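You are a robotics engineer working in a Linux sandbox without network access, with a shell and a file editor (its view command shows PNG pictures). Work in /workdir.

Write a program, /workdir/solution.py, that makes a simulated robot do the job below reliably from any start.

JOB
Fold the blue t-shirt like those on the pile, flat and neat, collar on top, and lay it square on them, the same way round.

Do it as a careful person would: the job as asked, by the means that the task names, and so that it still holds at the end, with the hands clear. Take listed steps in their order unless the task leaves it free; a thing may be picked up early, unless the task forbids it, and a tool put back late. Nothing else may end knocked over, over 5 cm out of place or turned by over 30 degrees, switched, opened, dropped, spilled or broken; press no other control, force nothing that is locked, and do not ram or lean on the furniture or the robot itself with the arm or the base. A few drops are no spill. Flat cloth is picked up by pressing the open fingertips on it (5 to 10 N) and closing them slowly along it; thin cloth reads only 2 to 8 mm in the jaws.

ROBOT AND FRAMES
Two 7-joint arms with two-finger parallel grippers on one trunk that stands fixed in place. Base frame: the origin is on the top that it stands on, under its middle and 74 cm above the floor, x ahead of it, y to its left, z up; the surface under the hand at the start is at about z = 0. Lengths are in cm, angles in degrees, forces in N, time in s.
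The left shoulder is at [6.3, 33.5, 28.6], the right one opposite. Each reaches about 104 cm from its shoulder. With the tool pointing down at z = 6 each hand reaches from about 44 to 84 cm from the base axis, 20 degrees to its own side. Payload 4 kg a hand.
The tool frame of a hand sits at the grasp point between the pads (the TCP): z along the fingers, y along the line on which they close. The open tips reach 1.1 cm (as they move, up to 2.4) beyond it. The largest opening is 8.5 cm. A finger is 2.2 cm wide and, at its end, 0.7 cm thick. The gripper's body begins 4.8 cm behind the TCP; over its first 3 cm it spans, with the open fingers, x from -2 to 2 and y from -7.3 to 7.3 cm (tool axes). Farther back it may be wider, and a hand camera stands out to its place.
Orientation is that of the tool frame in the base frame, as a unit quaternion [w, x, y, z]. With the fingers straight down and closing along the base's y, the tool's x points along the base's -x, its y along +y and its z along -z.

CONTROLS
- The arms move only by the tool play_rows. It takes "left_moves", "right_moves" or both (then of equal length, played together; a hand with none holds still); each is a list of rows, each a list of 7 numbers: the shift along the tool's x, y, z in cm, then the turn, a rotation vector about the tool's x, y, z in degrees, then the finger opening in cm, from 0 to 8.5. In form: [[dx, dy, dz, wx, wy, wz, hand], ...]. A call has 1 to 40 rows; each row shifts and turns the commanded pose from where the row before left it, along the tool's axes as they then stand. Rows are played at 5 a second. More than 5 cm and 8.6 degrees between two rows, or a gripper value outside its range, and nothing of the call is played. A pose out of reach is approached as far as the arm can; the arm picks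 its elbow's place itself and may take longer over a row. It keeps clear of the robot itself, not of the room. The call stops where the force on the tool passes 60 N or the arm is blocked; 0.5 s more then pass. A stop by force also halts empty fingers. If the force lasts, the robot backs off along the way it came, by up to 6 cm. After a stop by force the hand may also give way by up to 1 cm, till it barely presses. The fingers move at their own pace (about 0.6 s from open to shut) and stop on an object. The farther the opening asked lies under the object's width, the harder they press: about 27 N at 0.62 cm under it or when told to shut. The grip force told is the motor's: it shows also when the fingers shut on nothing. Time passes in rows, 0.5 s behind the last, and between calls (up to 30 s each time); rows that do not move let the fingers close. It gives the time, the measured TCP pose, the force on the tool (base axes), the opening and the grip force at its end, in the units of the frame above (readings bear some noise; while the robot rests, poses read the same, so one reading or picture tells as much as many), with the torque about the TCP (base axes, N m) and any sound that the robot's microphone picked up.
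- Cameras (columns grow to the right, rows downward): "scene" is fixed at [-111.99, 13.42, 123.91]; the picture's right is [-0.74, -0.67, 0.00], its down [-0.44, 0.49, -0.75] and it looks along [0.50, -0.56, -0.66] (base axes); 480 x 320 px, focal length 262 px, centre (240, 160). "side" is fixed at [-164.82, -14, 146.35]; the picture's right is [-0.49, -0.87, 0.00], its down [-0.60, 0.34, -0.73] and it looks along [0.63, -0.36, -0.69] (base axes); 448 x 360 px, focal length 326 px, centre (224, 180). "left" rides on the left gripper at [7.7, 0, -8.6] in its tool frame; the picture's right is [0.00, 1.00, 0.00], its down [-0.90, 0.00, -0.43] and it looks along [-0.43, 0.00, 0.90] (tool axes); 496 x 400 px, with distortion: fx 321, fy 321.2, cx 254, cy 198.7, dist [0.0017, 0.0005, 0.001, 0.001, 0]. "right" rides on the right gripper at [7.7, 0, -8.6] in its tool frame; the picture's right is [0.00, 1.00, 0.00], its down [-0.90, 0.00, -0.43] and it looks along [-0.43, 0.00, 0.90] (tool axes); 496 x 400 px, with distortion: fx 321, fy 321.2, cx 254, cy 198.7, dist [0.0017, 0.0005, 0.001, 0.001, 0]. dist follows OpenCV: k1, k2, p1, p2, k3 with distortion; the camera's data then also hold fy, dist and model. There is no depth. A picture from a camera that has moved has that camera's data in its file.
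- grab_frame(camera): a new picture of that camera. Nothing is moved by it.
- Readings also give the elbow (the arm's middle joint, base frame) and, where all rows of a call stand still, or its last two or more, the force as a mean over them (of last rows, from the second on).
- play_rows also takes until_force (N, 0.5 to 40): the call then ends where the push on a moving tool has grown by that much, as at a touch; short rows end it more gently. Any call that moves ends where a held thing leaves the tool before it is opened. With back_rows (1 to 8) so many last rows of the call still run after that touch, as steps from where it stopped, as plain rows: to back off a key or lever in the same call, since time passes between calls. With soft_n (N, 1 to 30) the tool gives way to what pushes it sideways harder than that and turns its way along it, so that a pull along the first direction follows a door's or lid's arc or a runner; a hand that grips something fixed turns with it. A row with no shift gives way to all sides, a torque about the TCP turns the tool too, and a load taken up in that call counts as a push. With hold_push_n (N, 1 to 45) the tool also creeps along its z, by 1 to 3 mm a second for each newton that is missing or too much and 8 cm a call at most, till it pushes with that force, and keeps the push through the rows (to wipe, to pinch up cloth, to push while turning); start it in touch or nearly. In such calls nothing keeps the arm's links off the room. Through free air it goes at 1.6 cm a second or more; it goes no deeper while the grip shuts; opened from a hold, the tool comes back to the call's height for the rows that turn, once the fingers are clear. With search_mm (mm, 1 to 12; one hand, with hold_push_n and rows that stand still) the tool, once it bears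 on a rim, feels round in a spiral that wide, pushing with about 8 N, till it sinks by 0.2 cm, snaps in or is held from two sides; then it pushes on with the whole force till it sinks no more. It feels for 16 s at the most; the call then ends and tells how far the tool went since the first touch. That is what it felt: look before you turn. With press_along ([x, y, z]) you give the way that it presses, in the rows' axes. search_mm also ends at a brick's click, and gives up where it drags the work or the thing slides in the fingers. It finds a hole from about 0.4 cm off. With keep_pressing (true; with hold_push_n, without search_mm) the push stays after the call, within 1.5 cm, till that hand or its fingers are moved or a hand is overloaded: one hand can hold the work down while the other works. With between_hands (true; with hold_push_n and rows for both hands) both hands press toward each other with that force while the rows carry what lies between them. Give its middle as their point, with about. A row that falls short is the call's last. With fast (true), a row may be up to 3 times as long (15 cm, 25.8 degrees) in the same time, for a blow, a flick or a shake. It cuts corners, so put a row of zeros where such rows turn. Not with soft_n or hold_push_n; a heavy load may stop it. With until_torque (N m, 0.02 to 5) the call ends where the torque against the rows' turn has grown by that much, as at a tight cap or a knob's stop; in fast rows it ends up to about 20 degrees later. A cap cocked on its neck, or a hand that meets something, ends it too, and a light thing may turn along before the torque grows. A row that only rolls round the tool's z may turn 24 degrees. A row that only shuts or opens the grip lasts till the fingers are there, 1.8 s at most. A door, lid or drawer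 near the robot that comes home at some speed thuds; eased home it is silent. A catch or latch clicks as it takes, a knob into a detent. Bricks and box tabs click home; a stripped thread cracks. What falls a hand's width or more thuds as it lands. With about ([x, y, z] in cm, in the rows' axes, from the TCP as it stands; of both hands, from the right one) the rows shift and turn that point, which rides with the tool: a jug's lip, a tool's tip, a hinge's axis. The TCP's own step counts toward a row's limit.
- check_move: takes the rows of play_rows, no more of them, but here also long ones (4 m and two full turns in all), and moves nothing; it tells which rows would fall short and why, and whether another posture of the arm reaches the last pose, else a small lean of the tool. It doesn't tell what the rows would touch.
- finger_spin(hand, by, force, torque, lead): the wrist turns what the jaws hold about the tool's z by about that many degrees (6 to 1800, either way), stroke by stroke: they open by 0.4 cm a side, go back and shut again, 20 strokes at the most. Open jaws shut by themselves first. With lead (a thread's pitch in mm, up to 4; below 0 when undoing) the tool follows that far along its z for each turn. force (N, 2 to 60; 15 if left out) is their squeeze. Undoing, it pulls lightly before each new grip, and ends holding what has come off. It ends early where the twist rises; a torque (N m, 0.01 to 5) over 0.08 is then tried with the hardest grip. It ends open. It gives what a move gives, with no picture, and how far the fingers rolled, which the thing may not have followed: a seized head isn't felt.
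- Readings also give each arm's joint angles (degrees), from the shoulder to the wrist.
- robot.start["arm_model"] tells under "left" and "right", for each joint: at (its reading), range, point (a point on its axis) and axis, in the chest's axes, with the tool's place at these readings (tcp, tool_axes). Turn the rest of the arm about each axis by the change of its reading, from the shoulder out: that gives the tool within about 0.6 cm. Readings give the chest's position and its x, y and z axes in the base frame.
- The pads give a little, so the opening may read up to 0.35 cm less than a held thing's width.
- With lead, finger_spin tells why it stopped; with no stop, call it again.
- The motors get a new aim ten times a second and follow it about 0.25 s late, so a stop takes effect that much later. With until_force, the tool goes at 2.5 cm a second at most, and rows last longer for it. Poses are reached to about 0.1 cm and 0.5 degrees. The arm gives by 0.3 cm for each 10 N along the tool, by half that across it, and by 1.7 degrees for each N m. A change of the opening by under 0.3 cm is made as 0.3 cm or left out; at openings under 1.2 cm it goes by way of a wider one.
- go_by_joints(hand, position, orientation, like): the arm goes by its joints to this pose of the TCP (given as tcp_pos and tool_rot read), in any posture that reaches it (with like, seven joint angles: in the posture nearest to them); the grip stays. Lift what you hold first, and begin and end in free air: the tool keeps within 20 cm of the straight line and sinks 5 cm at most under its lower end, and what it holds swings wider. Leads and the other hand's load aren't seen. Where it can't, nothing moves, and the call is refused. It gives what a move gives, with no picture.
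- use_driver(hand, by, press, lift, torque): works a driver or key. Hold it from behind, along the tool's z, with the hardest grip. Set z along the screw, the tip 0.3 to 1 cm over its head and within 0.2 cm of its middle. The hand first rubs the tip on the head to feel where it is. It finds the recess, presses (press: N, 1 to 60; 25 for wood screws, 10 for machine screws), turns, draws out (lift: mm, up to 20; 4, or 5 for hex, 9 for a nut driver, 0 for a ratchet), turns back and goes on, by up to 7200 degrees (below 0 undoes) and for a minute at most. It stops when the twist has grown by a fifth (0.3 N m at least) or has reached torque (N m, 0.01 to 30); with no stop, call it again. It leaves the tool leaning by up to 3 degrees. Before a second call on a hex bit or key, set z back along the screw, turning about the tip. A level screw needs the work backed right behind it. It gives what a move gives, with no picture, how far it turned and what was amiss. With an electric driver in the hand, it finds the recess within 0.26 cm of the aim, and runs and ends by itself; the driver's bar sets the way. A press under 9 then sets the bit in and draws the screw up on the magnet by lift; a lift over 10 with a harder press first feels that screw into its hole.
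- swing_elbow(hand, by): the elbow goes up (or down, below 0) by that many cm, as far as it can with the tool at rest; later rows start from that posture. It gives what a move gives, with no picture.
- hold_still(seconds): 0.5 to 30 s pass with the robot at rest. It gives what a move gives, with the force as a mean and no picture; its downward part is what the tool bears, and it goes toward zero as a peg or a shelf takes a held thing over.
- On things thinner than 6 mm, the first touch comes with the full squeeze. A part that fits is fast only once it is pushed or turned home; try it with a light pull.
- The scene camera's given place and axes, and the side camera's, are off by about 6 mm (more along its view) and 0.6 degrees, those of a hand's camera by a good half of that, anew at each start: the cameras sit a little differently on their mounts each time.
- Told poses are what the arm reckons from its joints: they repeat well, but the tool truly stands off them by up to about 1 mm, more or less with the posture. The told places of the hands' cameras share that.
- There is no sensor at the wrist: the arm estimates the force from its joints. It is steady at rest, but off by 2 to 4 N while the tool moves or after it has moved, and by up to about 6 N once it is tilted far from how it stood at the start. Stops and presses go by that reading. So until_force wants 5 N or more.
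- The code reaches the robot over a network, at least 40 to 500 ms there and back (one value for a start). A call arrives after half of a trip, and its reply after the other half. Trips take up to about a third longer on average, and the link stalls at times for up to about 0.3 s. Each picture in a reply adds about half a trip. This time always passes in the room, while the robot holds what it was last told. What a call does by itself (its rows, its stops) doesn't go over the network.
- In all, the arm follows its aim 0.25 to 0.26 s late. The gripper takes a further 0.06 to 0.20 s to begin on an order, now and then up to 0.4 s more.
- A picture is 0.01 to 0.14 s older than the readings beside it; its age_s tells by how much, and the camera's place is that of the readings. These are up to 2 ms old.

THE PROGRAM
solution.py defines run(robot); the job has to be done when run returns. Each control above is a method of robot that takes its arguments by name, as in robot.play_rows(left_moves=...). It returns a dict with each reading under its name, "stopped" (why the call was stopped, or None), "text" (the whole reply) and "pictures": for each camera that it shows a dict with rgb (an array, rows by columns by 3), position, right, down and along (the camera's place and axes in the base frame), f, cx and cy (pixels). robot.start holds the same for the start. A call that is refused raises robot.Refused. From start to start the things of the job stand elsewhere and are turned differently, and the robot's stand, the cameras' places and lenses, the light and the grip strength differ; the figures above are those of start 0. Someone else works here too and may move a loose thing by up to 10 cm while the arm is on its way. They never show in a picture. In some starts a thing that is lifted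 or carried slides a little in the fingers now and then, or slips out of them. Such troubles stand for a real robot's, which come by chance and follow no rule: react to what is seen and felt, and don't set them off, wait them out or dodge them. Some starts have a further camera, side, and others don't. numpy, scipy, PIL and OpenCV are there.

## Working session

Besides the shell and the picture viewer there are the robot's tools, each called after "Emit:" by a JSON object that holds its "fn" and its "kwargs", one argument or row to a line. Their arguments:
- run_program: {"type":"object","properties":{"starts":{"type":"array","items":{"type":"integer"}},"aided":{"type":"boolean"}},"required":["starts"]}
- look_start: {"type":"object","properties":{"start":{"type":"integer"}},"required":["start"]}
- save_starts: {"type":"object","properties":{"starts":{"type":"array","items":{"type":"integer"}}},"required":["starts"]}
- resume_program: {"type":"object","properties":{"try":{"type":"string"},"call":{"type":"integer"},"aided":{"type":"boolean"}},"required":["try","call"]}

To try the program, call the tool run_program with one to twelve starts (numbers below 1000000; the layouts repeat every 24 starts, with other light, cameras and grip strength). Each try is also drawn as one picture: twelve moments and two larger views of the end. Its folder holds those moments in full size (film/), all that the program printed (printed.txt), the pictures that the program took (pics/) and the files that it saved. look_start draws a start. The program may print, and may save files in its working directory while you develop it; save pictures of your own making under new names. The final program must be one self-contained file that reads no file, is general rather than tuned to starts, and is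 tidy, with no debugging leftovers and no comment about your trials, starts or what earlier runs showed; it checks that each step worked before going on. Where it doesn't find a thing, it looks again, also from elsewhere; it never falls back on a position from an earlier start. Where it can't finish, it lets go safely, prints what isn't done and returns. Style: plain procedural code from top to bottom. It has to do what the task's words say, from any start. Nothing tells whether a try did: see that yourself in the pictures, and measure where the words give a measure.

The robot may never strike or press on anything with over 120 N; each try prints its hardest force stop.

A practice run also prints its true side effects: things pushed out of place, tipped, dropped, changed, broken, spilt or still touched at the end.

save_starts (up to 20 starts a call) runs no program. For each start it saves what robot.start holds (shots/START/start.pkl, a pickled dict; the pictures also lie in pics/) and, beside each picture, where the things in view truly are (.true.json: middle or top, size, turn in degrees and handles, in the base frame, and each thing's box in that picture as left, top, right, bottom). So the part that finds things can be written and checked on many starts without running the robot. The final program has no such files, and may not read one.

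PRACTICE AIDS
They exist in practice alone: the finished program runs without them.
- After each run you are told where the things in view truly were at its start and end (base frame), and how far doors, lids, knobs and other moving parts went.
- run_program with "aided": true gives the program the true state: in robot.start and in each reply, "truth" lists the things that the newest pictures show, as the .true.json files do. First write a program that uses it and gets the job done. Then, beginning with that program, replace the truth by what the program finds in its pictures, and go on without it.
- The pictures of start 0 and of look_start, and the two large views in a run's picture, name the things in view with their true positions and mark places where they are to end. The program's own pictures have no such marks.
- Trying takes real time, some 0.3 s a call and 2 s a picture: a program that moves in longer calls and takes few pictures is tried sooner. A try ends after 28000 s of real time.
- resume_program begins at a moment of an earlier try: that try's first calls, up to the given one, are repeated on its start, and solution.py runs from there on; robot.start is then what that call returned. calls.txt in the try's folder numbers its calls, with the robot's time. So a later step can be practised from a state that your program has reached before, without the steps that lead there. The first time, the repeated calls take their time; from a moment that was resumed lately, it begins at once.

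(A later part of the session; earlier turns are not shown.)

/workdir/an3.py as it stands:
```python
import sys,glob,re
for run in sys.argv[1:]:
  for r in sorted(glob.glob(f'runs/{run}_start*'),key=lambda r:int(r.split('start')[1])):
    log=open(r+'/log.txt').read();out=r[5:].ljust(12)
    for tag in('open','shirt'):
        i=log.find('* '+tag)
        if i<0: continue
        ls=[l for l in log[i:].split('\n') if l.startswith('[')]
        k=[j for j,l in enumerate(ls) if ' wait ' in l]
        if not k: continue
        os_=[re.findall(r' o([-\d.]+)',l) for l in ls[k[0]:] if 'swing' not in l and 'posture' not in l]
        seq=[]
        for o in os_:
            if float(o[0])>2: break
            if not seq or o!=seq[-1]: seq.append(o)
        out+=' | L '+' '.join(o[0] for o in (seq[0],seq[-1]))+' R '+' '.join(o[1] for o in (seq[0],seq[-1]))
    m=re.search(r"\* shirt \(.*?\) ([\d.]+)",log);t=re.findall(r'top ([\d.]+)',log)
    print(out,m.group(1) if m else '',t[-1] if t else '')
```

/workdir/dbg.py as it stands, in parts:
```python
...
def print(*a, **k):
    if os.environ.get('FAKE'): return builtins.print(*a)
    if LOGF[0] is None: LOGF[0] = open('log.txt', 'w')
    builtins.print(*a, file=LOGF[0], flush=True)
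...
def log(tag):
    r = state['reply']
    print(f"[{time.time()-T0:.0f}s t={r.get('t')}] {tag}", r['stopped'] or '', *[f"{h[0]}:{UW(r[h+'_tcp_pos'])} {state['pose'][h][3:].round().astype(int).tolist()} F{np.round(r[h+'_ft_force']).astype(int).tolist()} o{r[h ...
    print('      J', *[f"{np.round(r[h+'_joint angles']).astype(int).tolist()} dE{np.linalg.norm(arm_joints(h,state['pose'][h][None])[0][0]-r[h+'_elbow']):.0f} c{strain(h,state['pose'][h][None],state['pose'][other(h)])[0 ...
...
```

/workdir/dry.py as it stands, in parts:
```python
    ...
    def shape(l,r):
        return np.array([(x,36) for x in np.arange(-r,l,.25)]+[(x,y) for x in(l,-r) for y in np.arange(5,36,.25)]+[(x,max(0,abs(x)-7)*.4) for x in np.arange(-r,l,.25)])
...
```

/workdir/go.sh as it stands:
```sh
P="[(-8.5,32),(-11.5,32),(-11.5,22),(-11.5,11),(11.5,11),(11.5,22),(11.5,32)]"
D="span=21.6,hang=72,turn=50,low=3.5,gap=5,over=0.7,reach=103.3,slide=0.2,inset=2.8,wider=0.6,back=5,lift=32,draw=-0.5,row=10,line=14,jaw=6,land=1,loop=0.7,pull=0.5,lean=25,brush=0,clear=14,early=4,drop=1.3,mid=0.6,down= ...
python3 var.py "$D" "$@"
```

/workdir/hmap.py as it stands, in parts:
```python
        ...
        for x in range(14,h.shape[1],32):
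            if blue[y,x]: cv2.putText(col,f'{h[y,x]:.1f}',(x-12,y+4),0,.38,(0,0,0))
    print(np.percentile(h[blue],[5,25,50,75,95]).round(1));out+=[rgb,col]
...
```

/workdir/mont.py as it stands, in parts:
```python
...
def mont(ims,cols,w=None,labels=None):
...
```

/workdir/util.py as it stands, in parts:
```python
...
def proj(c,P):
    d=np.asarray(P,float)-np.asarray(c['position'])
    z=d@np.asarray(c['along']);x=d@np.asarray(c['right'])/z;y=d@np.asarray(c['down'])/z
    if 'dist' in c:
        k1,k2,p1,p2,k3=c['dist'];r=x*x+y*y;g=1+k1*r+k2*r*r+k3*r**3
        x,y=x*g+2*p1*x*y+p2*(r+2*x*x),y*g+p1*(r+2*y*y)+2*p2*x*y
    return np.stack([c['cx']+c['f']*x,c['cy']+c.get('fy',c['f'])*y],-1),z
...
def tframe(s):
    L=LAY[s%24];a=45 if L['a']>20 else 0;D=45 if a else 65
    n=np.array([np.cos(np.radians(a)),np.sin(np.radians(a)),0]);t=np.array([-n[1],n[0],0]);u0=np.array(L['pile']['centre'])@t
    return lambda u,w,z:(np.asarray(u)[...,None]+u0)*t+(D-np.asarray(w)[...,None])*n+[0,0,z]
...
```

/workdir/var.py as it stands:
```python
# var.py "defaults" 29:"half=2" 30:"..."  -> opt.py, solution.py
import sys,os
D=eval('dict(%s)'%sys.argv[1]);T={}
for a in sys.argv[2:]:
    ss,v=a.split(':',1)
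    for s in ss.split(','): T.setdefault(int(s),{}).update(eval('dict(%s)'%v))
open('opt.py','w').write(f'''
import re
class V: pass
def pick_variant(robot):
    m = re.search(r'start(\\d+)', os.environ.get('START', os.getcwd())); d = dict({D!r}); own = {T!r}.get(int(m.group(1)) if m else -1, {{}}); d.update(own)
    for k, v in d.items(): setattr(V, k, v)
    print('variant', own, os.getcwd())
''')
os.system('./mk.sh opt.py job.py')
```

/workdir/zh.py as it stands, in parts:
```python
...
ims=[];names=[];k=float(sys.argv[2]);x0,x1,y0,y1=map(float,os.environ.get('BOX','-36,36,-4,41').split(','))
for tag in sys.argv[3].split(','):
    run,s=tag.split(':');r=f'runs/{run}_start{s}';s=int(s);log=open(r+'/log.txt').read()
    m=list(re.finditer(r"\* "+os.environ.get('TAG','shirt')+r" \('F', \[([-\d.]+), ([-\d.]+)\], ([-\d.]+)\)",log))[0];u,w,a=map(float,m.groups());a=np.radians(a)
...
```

```bash
cd /workdir && bash go.sh 49,56,48,52,54,59:"span=21.0" 49,51,48,50,54,57:"jaw=6.5" 49,58,50,52,54,60:"mid=-1.2" && cat opt.py | cut -c1-900
```

```text
import re
class V: pass
def pick_variant(robot):
    m = re.search(r'start(\d+)', os.environ.get('START', os.getcwd())); d = dict({'span': 21.6, 'hang': 72, 'turn': 50, 'low': 3.5, 'gap': 5, 'over': 0.7, 'reach': 103.3, 'slide': 0.2, 'inset': 2.8, 'wider': 0.6, 'back': 5, 'lift': 32, 'draw': -0.5, 'row': 10, 'line': 14, 'jaw': 6, 'land': 1, 'loop': 0.7, 'pull': 0.5, 'lean': 25, 'brush': 0, 'clear': 14, 'early': 4, 'drop': 1.3, 'mid': 0.6, 'down': -1.2, 'stereo': 1, 'sag': 1, 'skew': 2.5, 'skew2': 5.2, 'press': 0.7, 'pats': [(-8.5, 32), (-11.5, 32), (-11.5, 22), (-11.5, 11), (11.5, 11), (11.5, 22), (11.5, 32)]}); own = {49: {'span': 21.0, 'jaw': 6.5, 'mid': -1.2}, 56: {'span': 21.0}, 48: {'span': 21.0, 'jaw': 6.5}, 52: {'span': 21.0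, 'mid': -1.2}, 54: {'span': 21.0, 'jaw': 6.5, 'mid': -1.2}, 59: {'span': 21.0}, 51: {'jaw': 6.5}, 50: {'jaw': 6.5, 'mid': -1.2}, 57: {'jaw': 6.5}, 58: {'mid': -1.2}, 60: {'mid': -1.2}}.get(int(m.group(1)) if
    for k, v in d.items(): setattr(V, k, v)
    print('variant', own, os.getcwd())
```

Emit:
{"fn": "run_program", "kwargs": {
  "starts": [48,49,50,51,52,53,54,56,57,58,59,60],
  "aided": true
}}

```text
start 48: the program ran to its end; ended at 239 s after 101 calls; force stops 0; side effects: none; picture: runs/039_start48/film.png
truly, at the start (base frame, cm): blue t-shirt middle [32.8, -20.2, 3.3], its own corners (two of the hem, then the upper outer ends) [[40.0, -40.8, 0.2], [12.1, -16.6, 0.2], [34.7, -7.3, 0.1], [42.3, -17.0, 0.1]], the middle of its top edge [35.7, -17.9, 7.3], 25% lying open; folded blue t-shirt middle [53.4, -58.2, 2.9], turned -44.0 degrees; folded blue t-shirt middle [54.3, -56.6, 0.9], turned -46.0 degrees
truly, at the end (base frame, cm): blue t-shirt middle [52.3, -59.9, 5.1], its own corners (two of the hem, then the upper outer ends) [[58.3, -46.9, 4.1], [60.4, -52.4, 4.4], [52.7, -52.5, 4.0], [59.2, -57.7, 5.6]], the middle of its top edge [66.7, -47.8, 4.1], 29% lying open; folded blue t-shirt middle [52.8, -58.9, 2.9], turned -44.0 degrees; folded blue t-shirt middle [53.7, -57.3, 0.9], turned -45.0 degrees

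start 49: the program ran to its end; ended at 261 s after 114 calls; force stops 0; side effects: none; picture: runs/039_start49/film.png
truly, at the start (base frame, cm): blue t-shirt middle [29.4, -17.0, 3.3], its own corners (two of the hem, then the upper outer ends) [[14.9, -33.3, 0.2], [22.5, 2.8, 0.2], [41.6, -12.4, 0.1], [36.8, -23.8, 0.1]], the middle of its top edge [32.8, -18.4, 7.3], 25% lying open; folded blue t-shirt middle [19.8, -57.8, 2.9], turned -93.0 degrees; folded blue t-shirt middle [21.5, -57.9, 0.9], turned -96.0 degrees
truly, at the end (base frame, cm): blue t-shirt middle [17.7, -57.0, 5.0], its own corners (two of the hem, then the upper outer ends) [[30.6, -52.8, 5.3], [28.0, -58.2, 4.5], [24.1, -50.4, 4.0], [22.6, -61.5, 4.9]], the middle of its top edge [36.7, -58.9, 4.1], 29% lying open; folded blue t-shirt middle [18.5, -56.4, 2.9], turned -94.0 degrees; folded blue t-shirt middle [20.0, -55.5, 0.9], turned -94.0 degrees

start 50: the program ran to its end; ended at 212 s after 104 calls; force stops 0; side effects: none; picture: runs/039_start50/film.png
truly, at the start (base frame, cm): blue t-shirt middle [38.8, -23.8, 3.3], its own corners (two of the hem, then the upper outer ends) [[45.1, -44.6, 0.2], [18.3, -19.2, 0.2], [41.3, -11.0, 0.1], [48.4, -21.0, 0.1]], the middle of its top edge [41.8, -21.6, 7.3], 25% lying open; folded blue t-shirt middle [55.9, -61.8, 2.9], turned -46.0 degrees; folded blue t-shirt middle [56.9, -60.5, 0.9], turned -49.0 degrees
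truly, at the end (base frame, cm): blue t-shirt middle [55.2, -62.3, 5.1], its own corners (two of the hem, then the upper outer ends) [[62.1, -52.1, 5.1], [66.9, -57.3, 4.3], [55.4, -56.2, 4.0], [61.9, -60.1, 5.7]], the middle of its top edge [67.9, -48.5, 4.2], 29% lying open; folded blue t-shirt middle [55.1, -62.4, 2.9], turned -45.0 degrees; folded blue t-shirt middle [56.4, -60.7, 0.9], turned -47.0 degrees

start 51: the program ran to its end; ended at 220 s after 109 calls; force stops 0; side effects: none; picture: runs/039_start51/film.png
truly, at the start (base frame, cm): blue t-shirt middle [30.5, -18.6, 3.3], its own corners (two of the hem, then the upper outer ends) [[19.4, -37.3, 0.2], [20.0, -0.4, 0.2], [41.6, -11.8, 0.1], [39.1, -23.8, 0.1]], the middle of its top edge [34.2, -19.4, 7.3], 25% lying open; folded blue t-shirt middle [16.7, -58.9, 2.9], turned -89.0 degrees; folded blue t-shirt middle [18.4, -58.4, 0.9], turned -91.0 degrees
truly, at the end (base frame, cm): blue t-shirt middle [14.8, -58.8, 5.0], its own corners (two of the hem, then the upper outer ends) [[28.2, -55.5, 4.1], [26.5, -62.0, 4.2], [20.0, -53.9, 4.0], [20.3, -61.7, 5.3]], the middle of its top edge [33.2, -58.7, 4.3], 30% lying open; folded blue t-shirt middle [16.3, -58.1, 2.9], turned -89.0 degrees; folded blue t-shirt middle [17.9, -57.8, 0.9], turned -90.0 degrees

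start 52: the program ran to its end; ended at 208 s after 97 calls; force stops 0; side effects: none; picture: runs/039_start52/film.png
truly, at the start (base frame, cm): blue t-shirt middle [40.6, -24.0, 3.3], its own corners (two of the hem, then the upper outer ends) [[46.4, -45.0, 0.2], [20.2, -19.0, 0.2], [43.3, -11.3, 0.1], [50.3, -21.4, 0.1]], the middle of its top edge [43.6, -21.8, 7.3], 25% lying open; folded blue t-shirt middle [57.7, -60.8, 2.9], turned -42.0 degrees; folded blue t-shirt middle [58.3, -59.2, 0.9], turned -45.0 degrees
truly, at the end (base frame, cm): blue t-shirt middle [55.3, -61.8, 5.0], its own corners (two of the hem, then the upper outer ends) [[60.9, -47.0, 4.1], [63.9, -57.0, 4.6], [54.5, -55.8, 4.0], [63.8, -55.9, 5.1]], the middle of its top edge [68.4, -48.8, 4.1], 29% lying open; folded blue t-shirt middle [56.6, -61.1, 2.9], turned -43.0 degrees; folded blue t-shirt middle [57.3, -59.5, 0.9], turned -44.0 degrees

start 53: the program ran to its end; ended at 212 s after 104 calls; force stops 0; side effects: none; picture: runs/039_start53/film.png
truly, at the start (base frame, cm): blue t-shirt middle [36.2, -25.6, 3.3], its own corners (two of the hem, then the upper outer ends) [[36.2, -47.4, 0.2], [17.9, -15.3, 0.2], [42.3, -14.1, 0.1], [46.3, -25.8, 0.1]], the middle of its top edge [39.7, -24.4, 7.3], 25% lying open; folded blue t-shirt middle [56.8, -60.3, 2.9], turned -48.0 degrees; folded blue t-shirt middle [58.0, -59.1, 0.9], turned -50.0 degrees
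truly, at the end (base frame, cm): blue t-shirt middle [56.4, -60.5, 5.1], its own corners (two of the hem, then the upper outer ends) [[64.4, -48.1, 5.1], [69.4, -54.2, 4.1], [55.3, -55.3, 4.0], [63.3, -60.7, 4.8]], the middle of its top edge [68.6, -48.9, 4.2], 27% lying open; folded blue t-shirt middle [56.2, -60.7, 2.9], turned -48.0 degrees; folded blue t-shirt middle [57.5, -59.5, 0.9], turned -49.0 degrees

start 54: the program ran to its end; ended at 205 s after 100 calls; force stops 0; side effects: none; picture: runs/039_start54/film.png
truly, at the start (base frame, cm): blue t-shirt middle [34.7, -17.3, 3.3], its own corners (two of the hem, then the upper outer ends) [[42.3, -37.7, 0.2], [13.9, -14.2, 0.2], [36.3, -4.4, 0.1], [44.1, -13.9, 0.1]], the middle of its top edge [37.5, -14.9, 7.3], 25% lying open; folded blue t-shirt middle [53.4, -58.2, 2.9], turned -44.0 degrees; folded blue t-shirt middle [54.3, -56.6, 0.9], turned -46.0 degrees
truly, at the end (base frame, cm): blue t-shirt middle [53.0, -59.0, 5.0], its own corners (two of the hem, then the upper outer ends) [[59.0, -43.2, 4.8], [60.7, -49.9, 4.1], [52.8, -51.9, 4.0], [57.3, -59.1, 5.1]], the middle of its top edge [65.3, -46.2, 4.1], 28% lying open; folded blue t-shirt middle [52.7, -59.0, 2.9], turned -44.0 degrees; folded blue t-shirt middle [53.6, -57.4, 0.9], turned -45.0 degrees

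start 56: the program ran to its end; ended at 246 s after 118 calls; force stops 0; side effects: none; picture: runs/039_start56/film.png
truly, at the start (base frame, cm): blue t-shirt middle [27.9, -13.8, 3.3], its own corners (two of the hem, then the upper outer ends) [[18.3, -33.3, 0.2], [16.0, 3.5, 0.2], [38.4, -6.1, 0.1], [36.8, -18.3, 0.1]], the middle of its top edge [31.6, -14.2, 7.3], 25% lying open; folded blue t-shirt middle [16.1, -59.0, 2.9], turned -89.0 degrees; folded blue t-shirt middle [17.8, -58.5, 0.9], turned -91.0 degrees
truly, at the end (base frame, cm): blue t-shirt middle [14.4, -58.0, 5.1], its own corners (two of the hem, then the upper outer ends) [[26.1, -53.8, 5.1], [25.3, -59.1, 4.4], [19.9, -51.0, 4.0], [20.1, -61.8, 5.1]], the middle of its top edge [33.5, -57.8, 4.1], 29% lying open; folded blue t-shirt middle [15.7, -57.7, 2.9], turned -88.0 degrees; folded blue t-shirt middle [17.1, -56.7, 0.9], turned -89.0 degrees

start 57: the program ran to its end; ended at 229 s after 100 calls; force stops 0; side effects: none; picture: runs/039_start57/film.png
truly, at the start (base frame, cm): blue t-shirt middle [36.0, -23.1, 3.3], its own corners (two of the hem, then the upper outer ends) [[41.5, -44.2, 0.2], [15.7, -17.7, 0.2], [39.0, -10.4, 0.1], [45.7, -20.7, 0.1]], the middle of its top edge [39.1, -21.0, 7.3], 25% lying open; folded blue t-shirt middle [57.9, -60.2, 2.9], turned -44.0 degrees; folded blue t-shirt middle [58.7, -58.6, 0.9], turned -46.0 degrees
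truly, at the end (base frame, cm): blue t-shirt middle [56.0, -63.0, 5.1], its own corners (two of the hem, then the upper outer ends) [[56.7, -49.9, 4.5], [62.8, -56.5, 5.1], [56.5, -56.1, 4.0], [62.6, -60.8, 5.2]], the middle of its top edge [69.2, -49.6, 4.1], 30% lying open; folded blue t-shirt middle [57.2, -60.9, 2.9], turned -43.0 degrees; folded blue t-shirt middle [58.1, -59.3, 0.9], turned -44.0 degrees

start 58: the program ran to its end; ended at 223 s after 109 calls; force stops 0; side effects: none; picture: runs/039_start58/film.png
truly, at the start (base frame, cm): blue t-shirt middle [28.7, -14.5, 3.3], its own corners (two of the hem, then the upper outer ends) [[19.0, -34.0, 0.2], [16.9, 2.9, 0.2], [39.3, -6.9, 0.1], [37.6, -19.1, 0.1]], the middle of its top edge [32.4, -15.0, 7.3], 25% lying open; folded blue t-shirt middle [17.7, -59.1, 2.9], turned -90.0 degrees; folded blue t-shirt middle [19.4, -58.8, 0.9], turned -93.0 degrees
truly, at the end (base frame, cm): blue t-shirt middle [16.3, -58.8, 5.0], its own corners (two of the hem, then the upper outer ends) [[31.2, -54.4, 4.1], [27.5, -61.5, 4.1], [21.9, -54.8, 4.0], [21.8, -62.1, 5.8]], the middle of its top edge [34.0, -57.9, 4.1], 29% lying open; folded blue t-shirt middle [17.2, -58.1, 2.9], turned -91.0 degrees; folded blue t-shirt middle [18.8, -57.2, 0.9], turned -92.0 degrees

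start 59: the program ran to its end; ended at 205 s after 101 calls; force stops 0; side effects: none; picture: runs/039_start59/film.png
truly, at the start (base frame, cm): blue t-shirt middle [33.5, -23.7, 3.3], its own corners (two of the hem, then the upper outer ends) [[37.1, -45.1, 0.2], [13.7, -16.6, 0.2], [37.5, -11.3, 0.1], [43.4, -22.1, 0.1]], the middle of its top edge [36.7, -21.8, 7.3], 25% lying open; folded blue t-shirt middle [57.2, -54.5, 2.9], turned -43.0 degrees; folded blue t-shirt middle [57.9, -52.9, 0.9], turned -45.0 degrees
truly, at the end (base frame, cm): blue t-shirt middle [56.3, -56.5, 5.0], its own corners (two of the hem, then the upper outer ends) [[57.9, -43.3, 5.0], [64.4, -49.6, 4.1], [57.3, -49.0, 4.0], [62.0, -54.9, 5.4]], the middle of its top edge [67.5, -42.0, 4.1], 29% lying open; folded blue t-shirt middle [56.7, -55.1, 2.9], turned -42.0 degrees; folded blue t-shirt middle [57.6, -53.6, 0.9], turned -43.0 degrees

start 60: the program ran to its end; ended at 203 s after 100 calls; force stops 0; side effects: none; picture: runs/039_start60/film.png
truly, at the start (base frame, cm): blue t-shirt middle [32.8, -20.7, 3.3], its own corners (two of the hem, then the upper outer ends) [[39.4, -41.4, 0.2], [12.3, -16.4, 0.2], [35.1, -7.8, 0.1], [42.4, -17.7, 0.1]], the middle of its top edge [35.8, -18.4, 7.3], 25% lying open; folded blue t-shirt middle [53.4, -58.2, 2.9], turned -44.0 degrees; folded blue t-shirt middle [54.3, -56.6, 0.9], turned -46.0 degrees
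truly, at the end (base frame, cm): blue t-shirt middle [51.8, -59.9, 5.0], its own corners (two of the hem, then the upper outer ends) [[55.1, -48.0, 5.4], [62.1, -52.5, 4.1], [52.2, -54.1, 4.0], [58.0, -57.4, 4.7]], the middle of its top edge [63.5, -46.3, 4.1], 29% lying open; folded blue t-shirt middle [52.7, -58.7, 2.9], turned -42.0 degrees; folded blue t-shirt middle [53.4, -56.9, 0.9], turned -44.0 degrees
```

```bash
cd /workdir && python3 an3.py 039; grep -h "\* stack" runs/039_start*/log.txt; cat runs/039_start*/printed.txt | head; I=0 python3 zm.py 039 4 10 48,49,50,51,52,53,54,56,57,58,59,60
```

```text
039_start48  | L 0.36 0.36 R 0.43 0.43 | L 0.72 0.6 R 0.72 0.67 36.43 7.3
039_start49  | L 0.48 0.48 R 0.64 0.36 | L 0.76 0.67 R 0.73 0.67 36.24 7.1
039_start50  | L 0.4 0.4 R 0.44 0.44 | L 0.64 0.56 R 0.64 0.6 35.73 7.8
039_start51  | L 0.44 0.44 R 0.4 0.44 | L 0.68 0.6 R 0.56 0.48 35.3 7.2
039_start52  | L 0.48 0.48 R 0.41 0.41 | L 0.77 0.65 R 0.77 0.67 36.67 7.8
039_start53  | L 0.36 0.36 R 0.39 0.39 | L 0.81 0.68 R 0.73 0.68 33.78 7.9
039_start54  | L 0.36 0.36 R 0.36 0.36 | L 0.72 0.64 R 0.75 0.68 34.83 8.5
039_start56  | L 0.36 0.36 R 0.4 0.43 | L 0.76 0.68 R 0.68 0.6 36.32 7.6
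039_start57  | L 0.4 0.4 R 0.4 0.4 | L 0.6 0.52 R 0.68 0.64 36.31 8.0
039_start58  | L 0.39 0.37 R 0.32 0.37 | L 0.69 0.48 R 0.6 0.6 35.6 7.6
039_start59  | L 0.72 0.49 R 0.59 0.49 | L 0.79 0.59 R 0.72 0.68 34.87 8.3
039_start60  | L 0.33 0.33 R 0.33 0.37 | L 0.85 0.67 R 0.63 0.59 34.88 8.8
   * stack [-1.4, 16.5] -4.6 [1.3, 1.2]
   * stack [-1.0, 15.7] 1.08 [0.5, 1.5]
   * stack [0.8, 15.5] -1.28 [1.7, 1.9]
   * stack [-0.7, 17.1] -4.29 [1.4, 1.5]
   * stack [0.1, 17.1] -4.88 [2.9, 1.2]
   * stack [0.2, 16.6] -0.37 [1.1, 0.9]
   * stack [-0.7, 16.4] 0.23 [0.8, 1.3]
   * stack [-0.8, 16.0] -2.26 [1.0, 1.4]
   * stack [-0.7, 17.3] -6.37 [2.3, 0.9]
   * stack [0.6, 16.1] 0.0 [1.3, 1.0]
   * stack [0.2, 17.3] 0.2 [1.1, 1.0]
   * stack [0.2, 17.6] -1.52 [1.5, 0.6]
```

View /workdir/v/a.png

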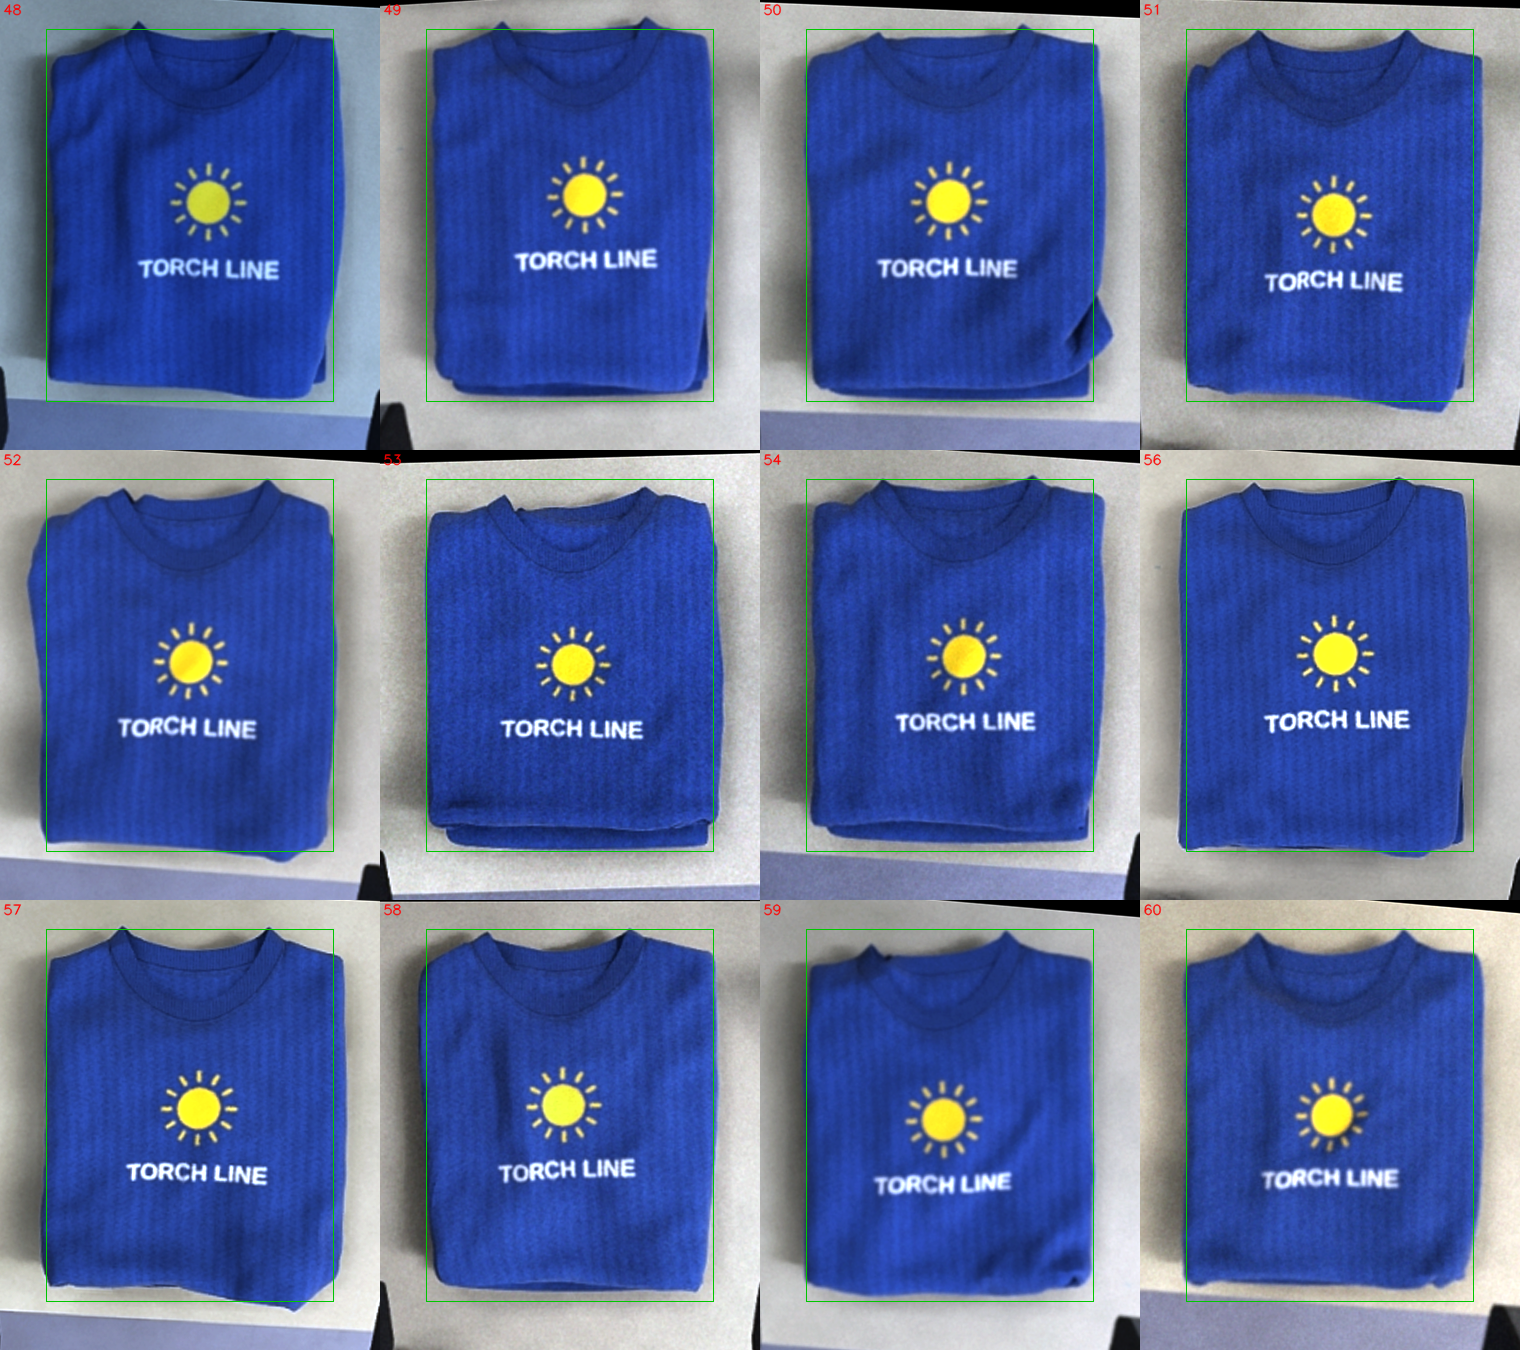

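```bash
cd /workdir && cat zh.py; cat > sh.py <<'E'
# sh.py cols k run:start,... ; env I = stereo index (0 before pats, 1 after)
import sys,glob,re,os;from util import *
out=[];names=[];k=float(sys.argv[2]);x0,x1,y0,y1=-18,18,-3,39
for tag in sys.argv[3].split(','):
  run,s=tag.split(':');r=f'runs/{run}_start{s}';s=int(s);log=open(r+'/log.txt').read()
  ms=list(re.finditer(r"\* stereo \('F', \[([-\d.]+), ([-\d.]+)\], ([-\d.]+)\) (\d+)",log))
  for I in map(int,os.environ.get('I','1').split(',')):
    u,w,a,n=map(float,ms[I].groups());a=np.radians(a);n=int(n)
    cams=[pickle.load(open(f'{r}/cam{i:02d}.pkl','rb'))[0] for i in range(n,n+4)]
    X,Y=np.meshgrid(np.arange(x1,x0,-1/k),np.arange(y0,y1,1/k));zs=np.arange(3,10.5,0.15);vol=[];rgbs=[]
    for z in zs:
        P=tframe(s)(u+X*np.cos(a)-Y*np.sin(a),w+X*np.sin(a)+Y*np.cos(a),z);ims=[]
        for c in cams:
            uv=proj(c,P)[0].astype(np.float32);ims.append(cv2.remap(np.ascontiguousarray(c['rgb'][...,::-1]),uv[...,0],uv[...,1],cv2.INTER_CUBIC).astype(np.float32))
        g=[np.log(i.sum(2)+20) for i in ims];g=[cv2.GaussianBlur(b,(0,0),k*.15)-cv2.GaussianBlur(b,(0,0),k*1.2) for b in g]
        g=[b/np.sqrt(cv2.GaussianBlur(b*b,(0,0),k*.75)+1e-4) for b in g]
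        vol.append(cv2.GaussianBlur(np.var(g,0),(0,0),k*.9));rgbs.append(np.median(ims,0))
    i=np.array(vol).argmin(0);h=cv2.medianBlur(zs[i].astype(np.float32),5)-3.9
    rgb=np.take_along_axis(np.array(rgbs),i[None,...,None],0)[0].astype(np.uint8)
    blue=(rgb[...,0].astype(int)-rgb[...,2]>15)
    col=cv2.applyColorMap(np.clip(h/5*255,0,255).astype(np.uint8),cv2.COLORMAP_TURBO);col[~blue]//=4
    for y in range(16,h.shape[0],28):
        for x in range(14,h.shape[1],32):
            if blue[y,x]: cv2.putText(col,f'{h[y,x]:.1f}',(x-12,y+4),0,.38,(0,0,0))
    print(tag,I,np.percentile(h[blue],[5,25,50,75,95]).round(1));out.append(col);names.append(f'{tag} {I}')
cv2.imwrite('v/a.png',mont(out,int(sys.argv[1]),None,names))
E
python3 sh.py 4 8 039:48,039:49,039:50,039:51,039:52,039:53,039:54,039:56,039:57,039:58,039:59,039:60; cp v/a.png v/b.png; python3 zh.py 4 5 039:48,039:49,039:50,039:51,039:52,039:53,039:54,039:56,039:57,039:58,039:59,039:60
```

```text
# zh.py cols scale run:start,... : enhanced zoom of the H picture. env BOX, TAG
import sys,glob,re,os;from util import *
ims=[];names=[];k=float(sys.argv[2]);x0,x1,y0,y1=map(float,os.environ.get('BOX','-36,36,-4,41').split(','))
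for tag in sys.argv[3].split(','):
    run,s=tag.split(':');r=f'runs/{run}_start{s}';s=int(s);log=open(r+'/log.txt').read()
    m=list(re.finditer(r"\* "+os.environ.get('TAG','shirt')+r" \('F', \[([-\d.]+), ([-\d.]+)\], ([-\d.]+)\)",log))[0];u,w,a=map(float,m.groups());a=np.radians(a)
    cam=pickle.load(open(sorted(glob.glob(r+'/cam*.pkl'))[int(re.findall(r'cam (\d+)',log[:m.start()])[-1])-1],'rb'))[0]
    X,Y=np.meshgrid(np.arange(x1,x0,-1/k),np.arange(y0,y1,1/k));uv=proj(cam,tframe(s)(u+X*np.cos(a)-Y*np.sin(a),w+X*np.sin(a)+Y*np.cos(a),1))[0].astype(np.float32)
    im=cv2.remap(np.ascontiguousarray(cam['rgb'][...,::-1]),uv[...,0],uv[...,1],cv2.INTER_CUBIC).astype(np.float32)
    b=np.median(im[im[...,0]>im[...,2]+20][:,0]);im=np.clip(255*(np.clip(im,0,999)/b*0.72)**1.5,0,255).astype(np.uint8);ims.append(im);names.append(tag)
cv2.imwrite('v/a.png',mont(ims,int(sys.argv[1]),None,names))
039:48 1 [-0.9  0.8  1.8  2.4  3.3]
039:49 1 [-0.9  1.   1.8  2.1  2.7]
039:50 1 [0.  1.9 2.5 3.3 4. ]
039:51 1 [0.2 1.5 2.1 2.7 3.2]
039:52 1 [-0.2  1.8  2.4  2.8  3.6]
039:53 1 [0.  1.7 2.1 2.5 3.2]
039:54 1 [-0.3  1.8  2.4  2.8  3.2]
039:56 1 [0.4 2.1 2.7 3.2 3.8]
039:57 1 [0.4 1.3 2.1 2.5 3.3]
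039:58 1 [0.  1.2 1.7 2.2 2.7]
039:59 1 [-0.5  0.9  1.3  1.8  2.2]
039:60 1 [-0.9  0.9  1.5  1.9  2.5]
```

View /workdir/v/b.png

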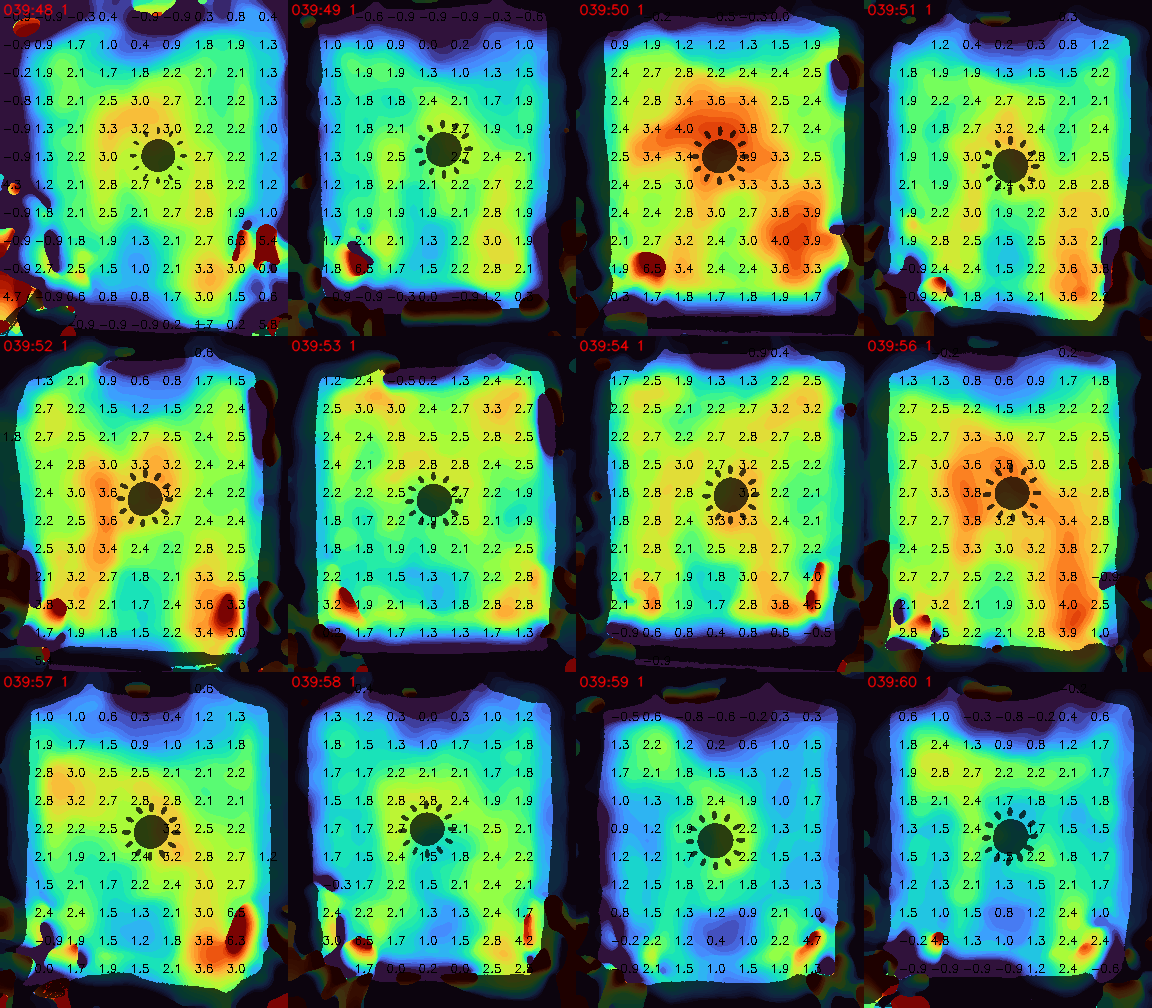

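View /workdir/v/a.png

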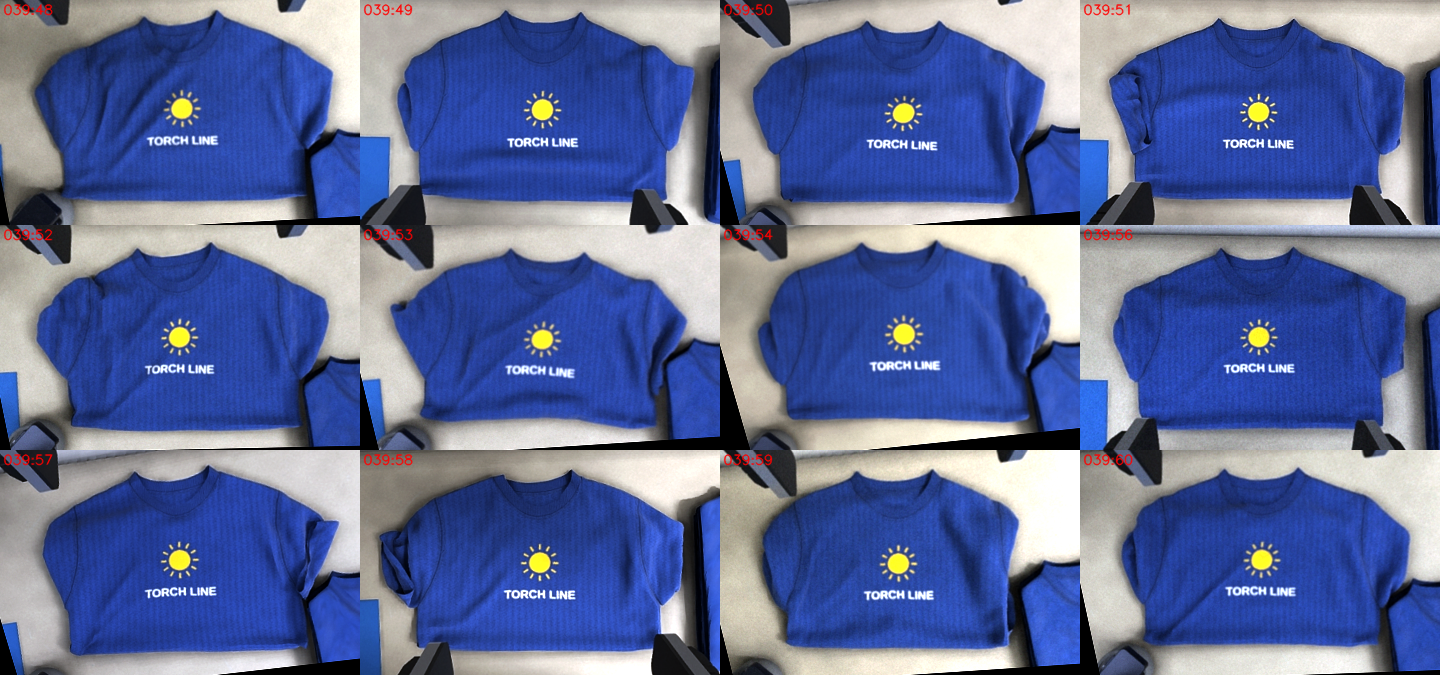

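```bash
cd /workdir && TAG=open BOX=-36,36,-4,52 python3 zh.py 4 5 039:48,039:50,039:52,039:57,039:53,039:54,039:59,039:60; for s in 48 50 52 57 53 54 59 60; do grep -h -E "\* (open|swung|shirt|centre|shift|pile)" runs/039_start$s/log.txt | cut -c1-170 | tr -d "(),'F[]*" | tr -s ' \n' ' '; echo; done
```

```text
 pile {frame: -0.0 31.5 0.1 sun: -0.1 50.6 width: 27.74 length: 35.65} 3.87 shift 12.47 0.0 centre 46.19 open 48.8 6.1 2.7 20.2 20.43 78.6 45.5 swung 4.78 4.28 pile 0.3 30.6 0.8 pile 13.3 31.2 2.8 shirt 50.9 7.2 -3.2 36.43 0.3 -0.7 pile -0.3 31.7 -0.8 
 pile {frame: -0.5 31.5 -1.6 sun: 0.0 50.8 width: 27.85 length: 35.86} 3.83 shift 17.83 0.0 centre 50.24 open 51.0 4.9 2.4 20.8 18.58 82.9 44.2 swung 7.57 6.5 pile 0.5 30.3 -0.8 pile 18.8 30.6 2.1 shirt 51.3 7.0 -6.6 35.73 0.2 -0.1 pile 0.9 31.4 1.3 
 pile {frame: 0.6 29.3 2.0 sun: -0.1 48.4 width: 27.68 length: 35.61} 3.94 shift 15.98 0.0 centre 49.1 open 52.3 5.2 2.8 16.51 20.58 82.7 43.9 swung 5.26 5.26 pile 1.1 29.9 1.9 pile 18.3 30.9 4.0 shirt 53.3 6.9 -2.8 36.67 0.9 -0.0 pile 1.1 31.0 1.2 
 pile {frame: 0.4 29.9 1.1 sun: -0.1 48.9 width: 27.57 length: 35.49} 3.83 shift 16.03 0.0 centre 48.93 open 50.7 4.1 -0.1 18.69 21.2 83.5 44.2 swung 4.83 4.83 pile 0.5 29.7 1.0 pile 17.4 30.3 3.3 shirt 50.6 4.8 -8.1 36.31 1.6 0.0 pile 0.1 30.6 1.0 
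 pile {frame: -1.0 29.2 -3.3 sun: 0.1 48.2 width: 27.6 length: 35.5} 3.79 shift 17.19 0.0 centre 49.14 open 50.4 4.6 -1.1 18.96 18.91 82.8 44.4 swung 4.89 4.89 pile -0.5 28.7 -3.3 pile 17.3 28.1 -1.6 shirt 51.7 7.7 -5.6 33.78 -1.0 0.6 pile -0.3 29.5 -2.8 
 pile {frame: 0.5 31.0 1.3 sun: -0.1 50.1 width: 27.65 length: 35.5} 3.94 shift 12.46 0.0 centre 45.41 open 46.2 5.3 -1.0 19.75 20.79 78.9 44.8 swung 5.32 5.32 pile 1.2 29.7 1.3 pile 14.0 30.5 3.7 shirt 47.3 7.6 -8.9 34.83 1.3 -0.0 pile 1.2 30.8 1.9 
 pile {frame: 0.7 25.0 2.4 sun: -0.2 43.8 width: 27.2 length: 34.93} 3.82 shift 9.92 0.0 centre 43.84 open 45.3 3.5 1.1 20.52 17.36 77.4 43.9 swung 4.79 4.79 pile 0.1 25.8 2.4 pile 11.6 26.7 4.6 shirt 45.5 5.4 -5.8 34.87 0.7 -0.3 pile -0.0 26.6 3.1 
 pile {frame: 0.4 30.7 1.2 sun: -0.0 49.5 width: 27.06 length: 34.83} 3.85 shift 11.95 0.0 centre 45.57 open 48.2 5.7 2.3 20.09 19.27 79.0 45.3 swung 4.56 4.56 pile 1.4 31.4 1.6 pile 14.3 32.3 4.8 shirt 49.4 6.8 -4.1 34.88 0.1 0.0 pile 1.8 32.3 2.7 
```

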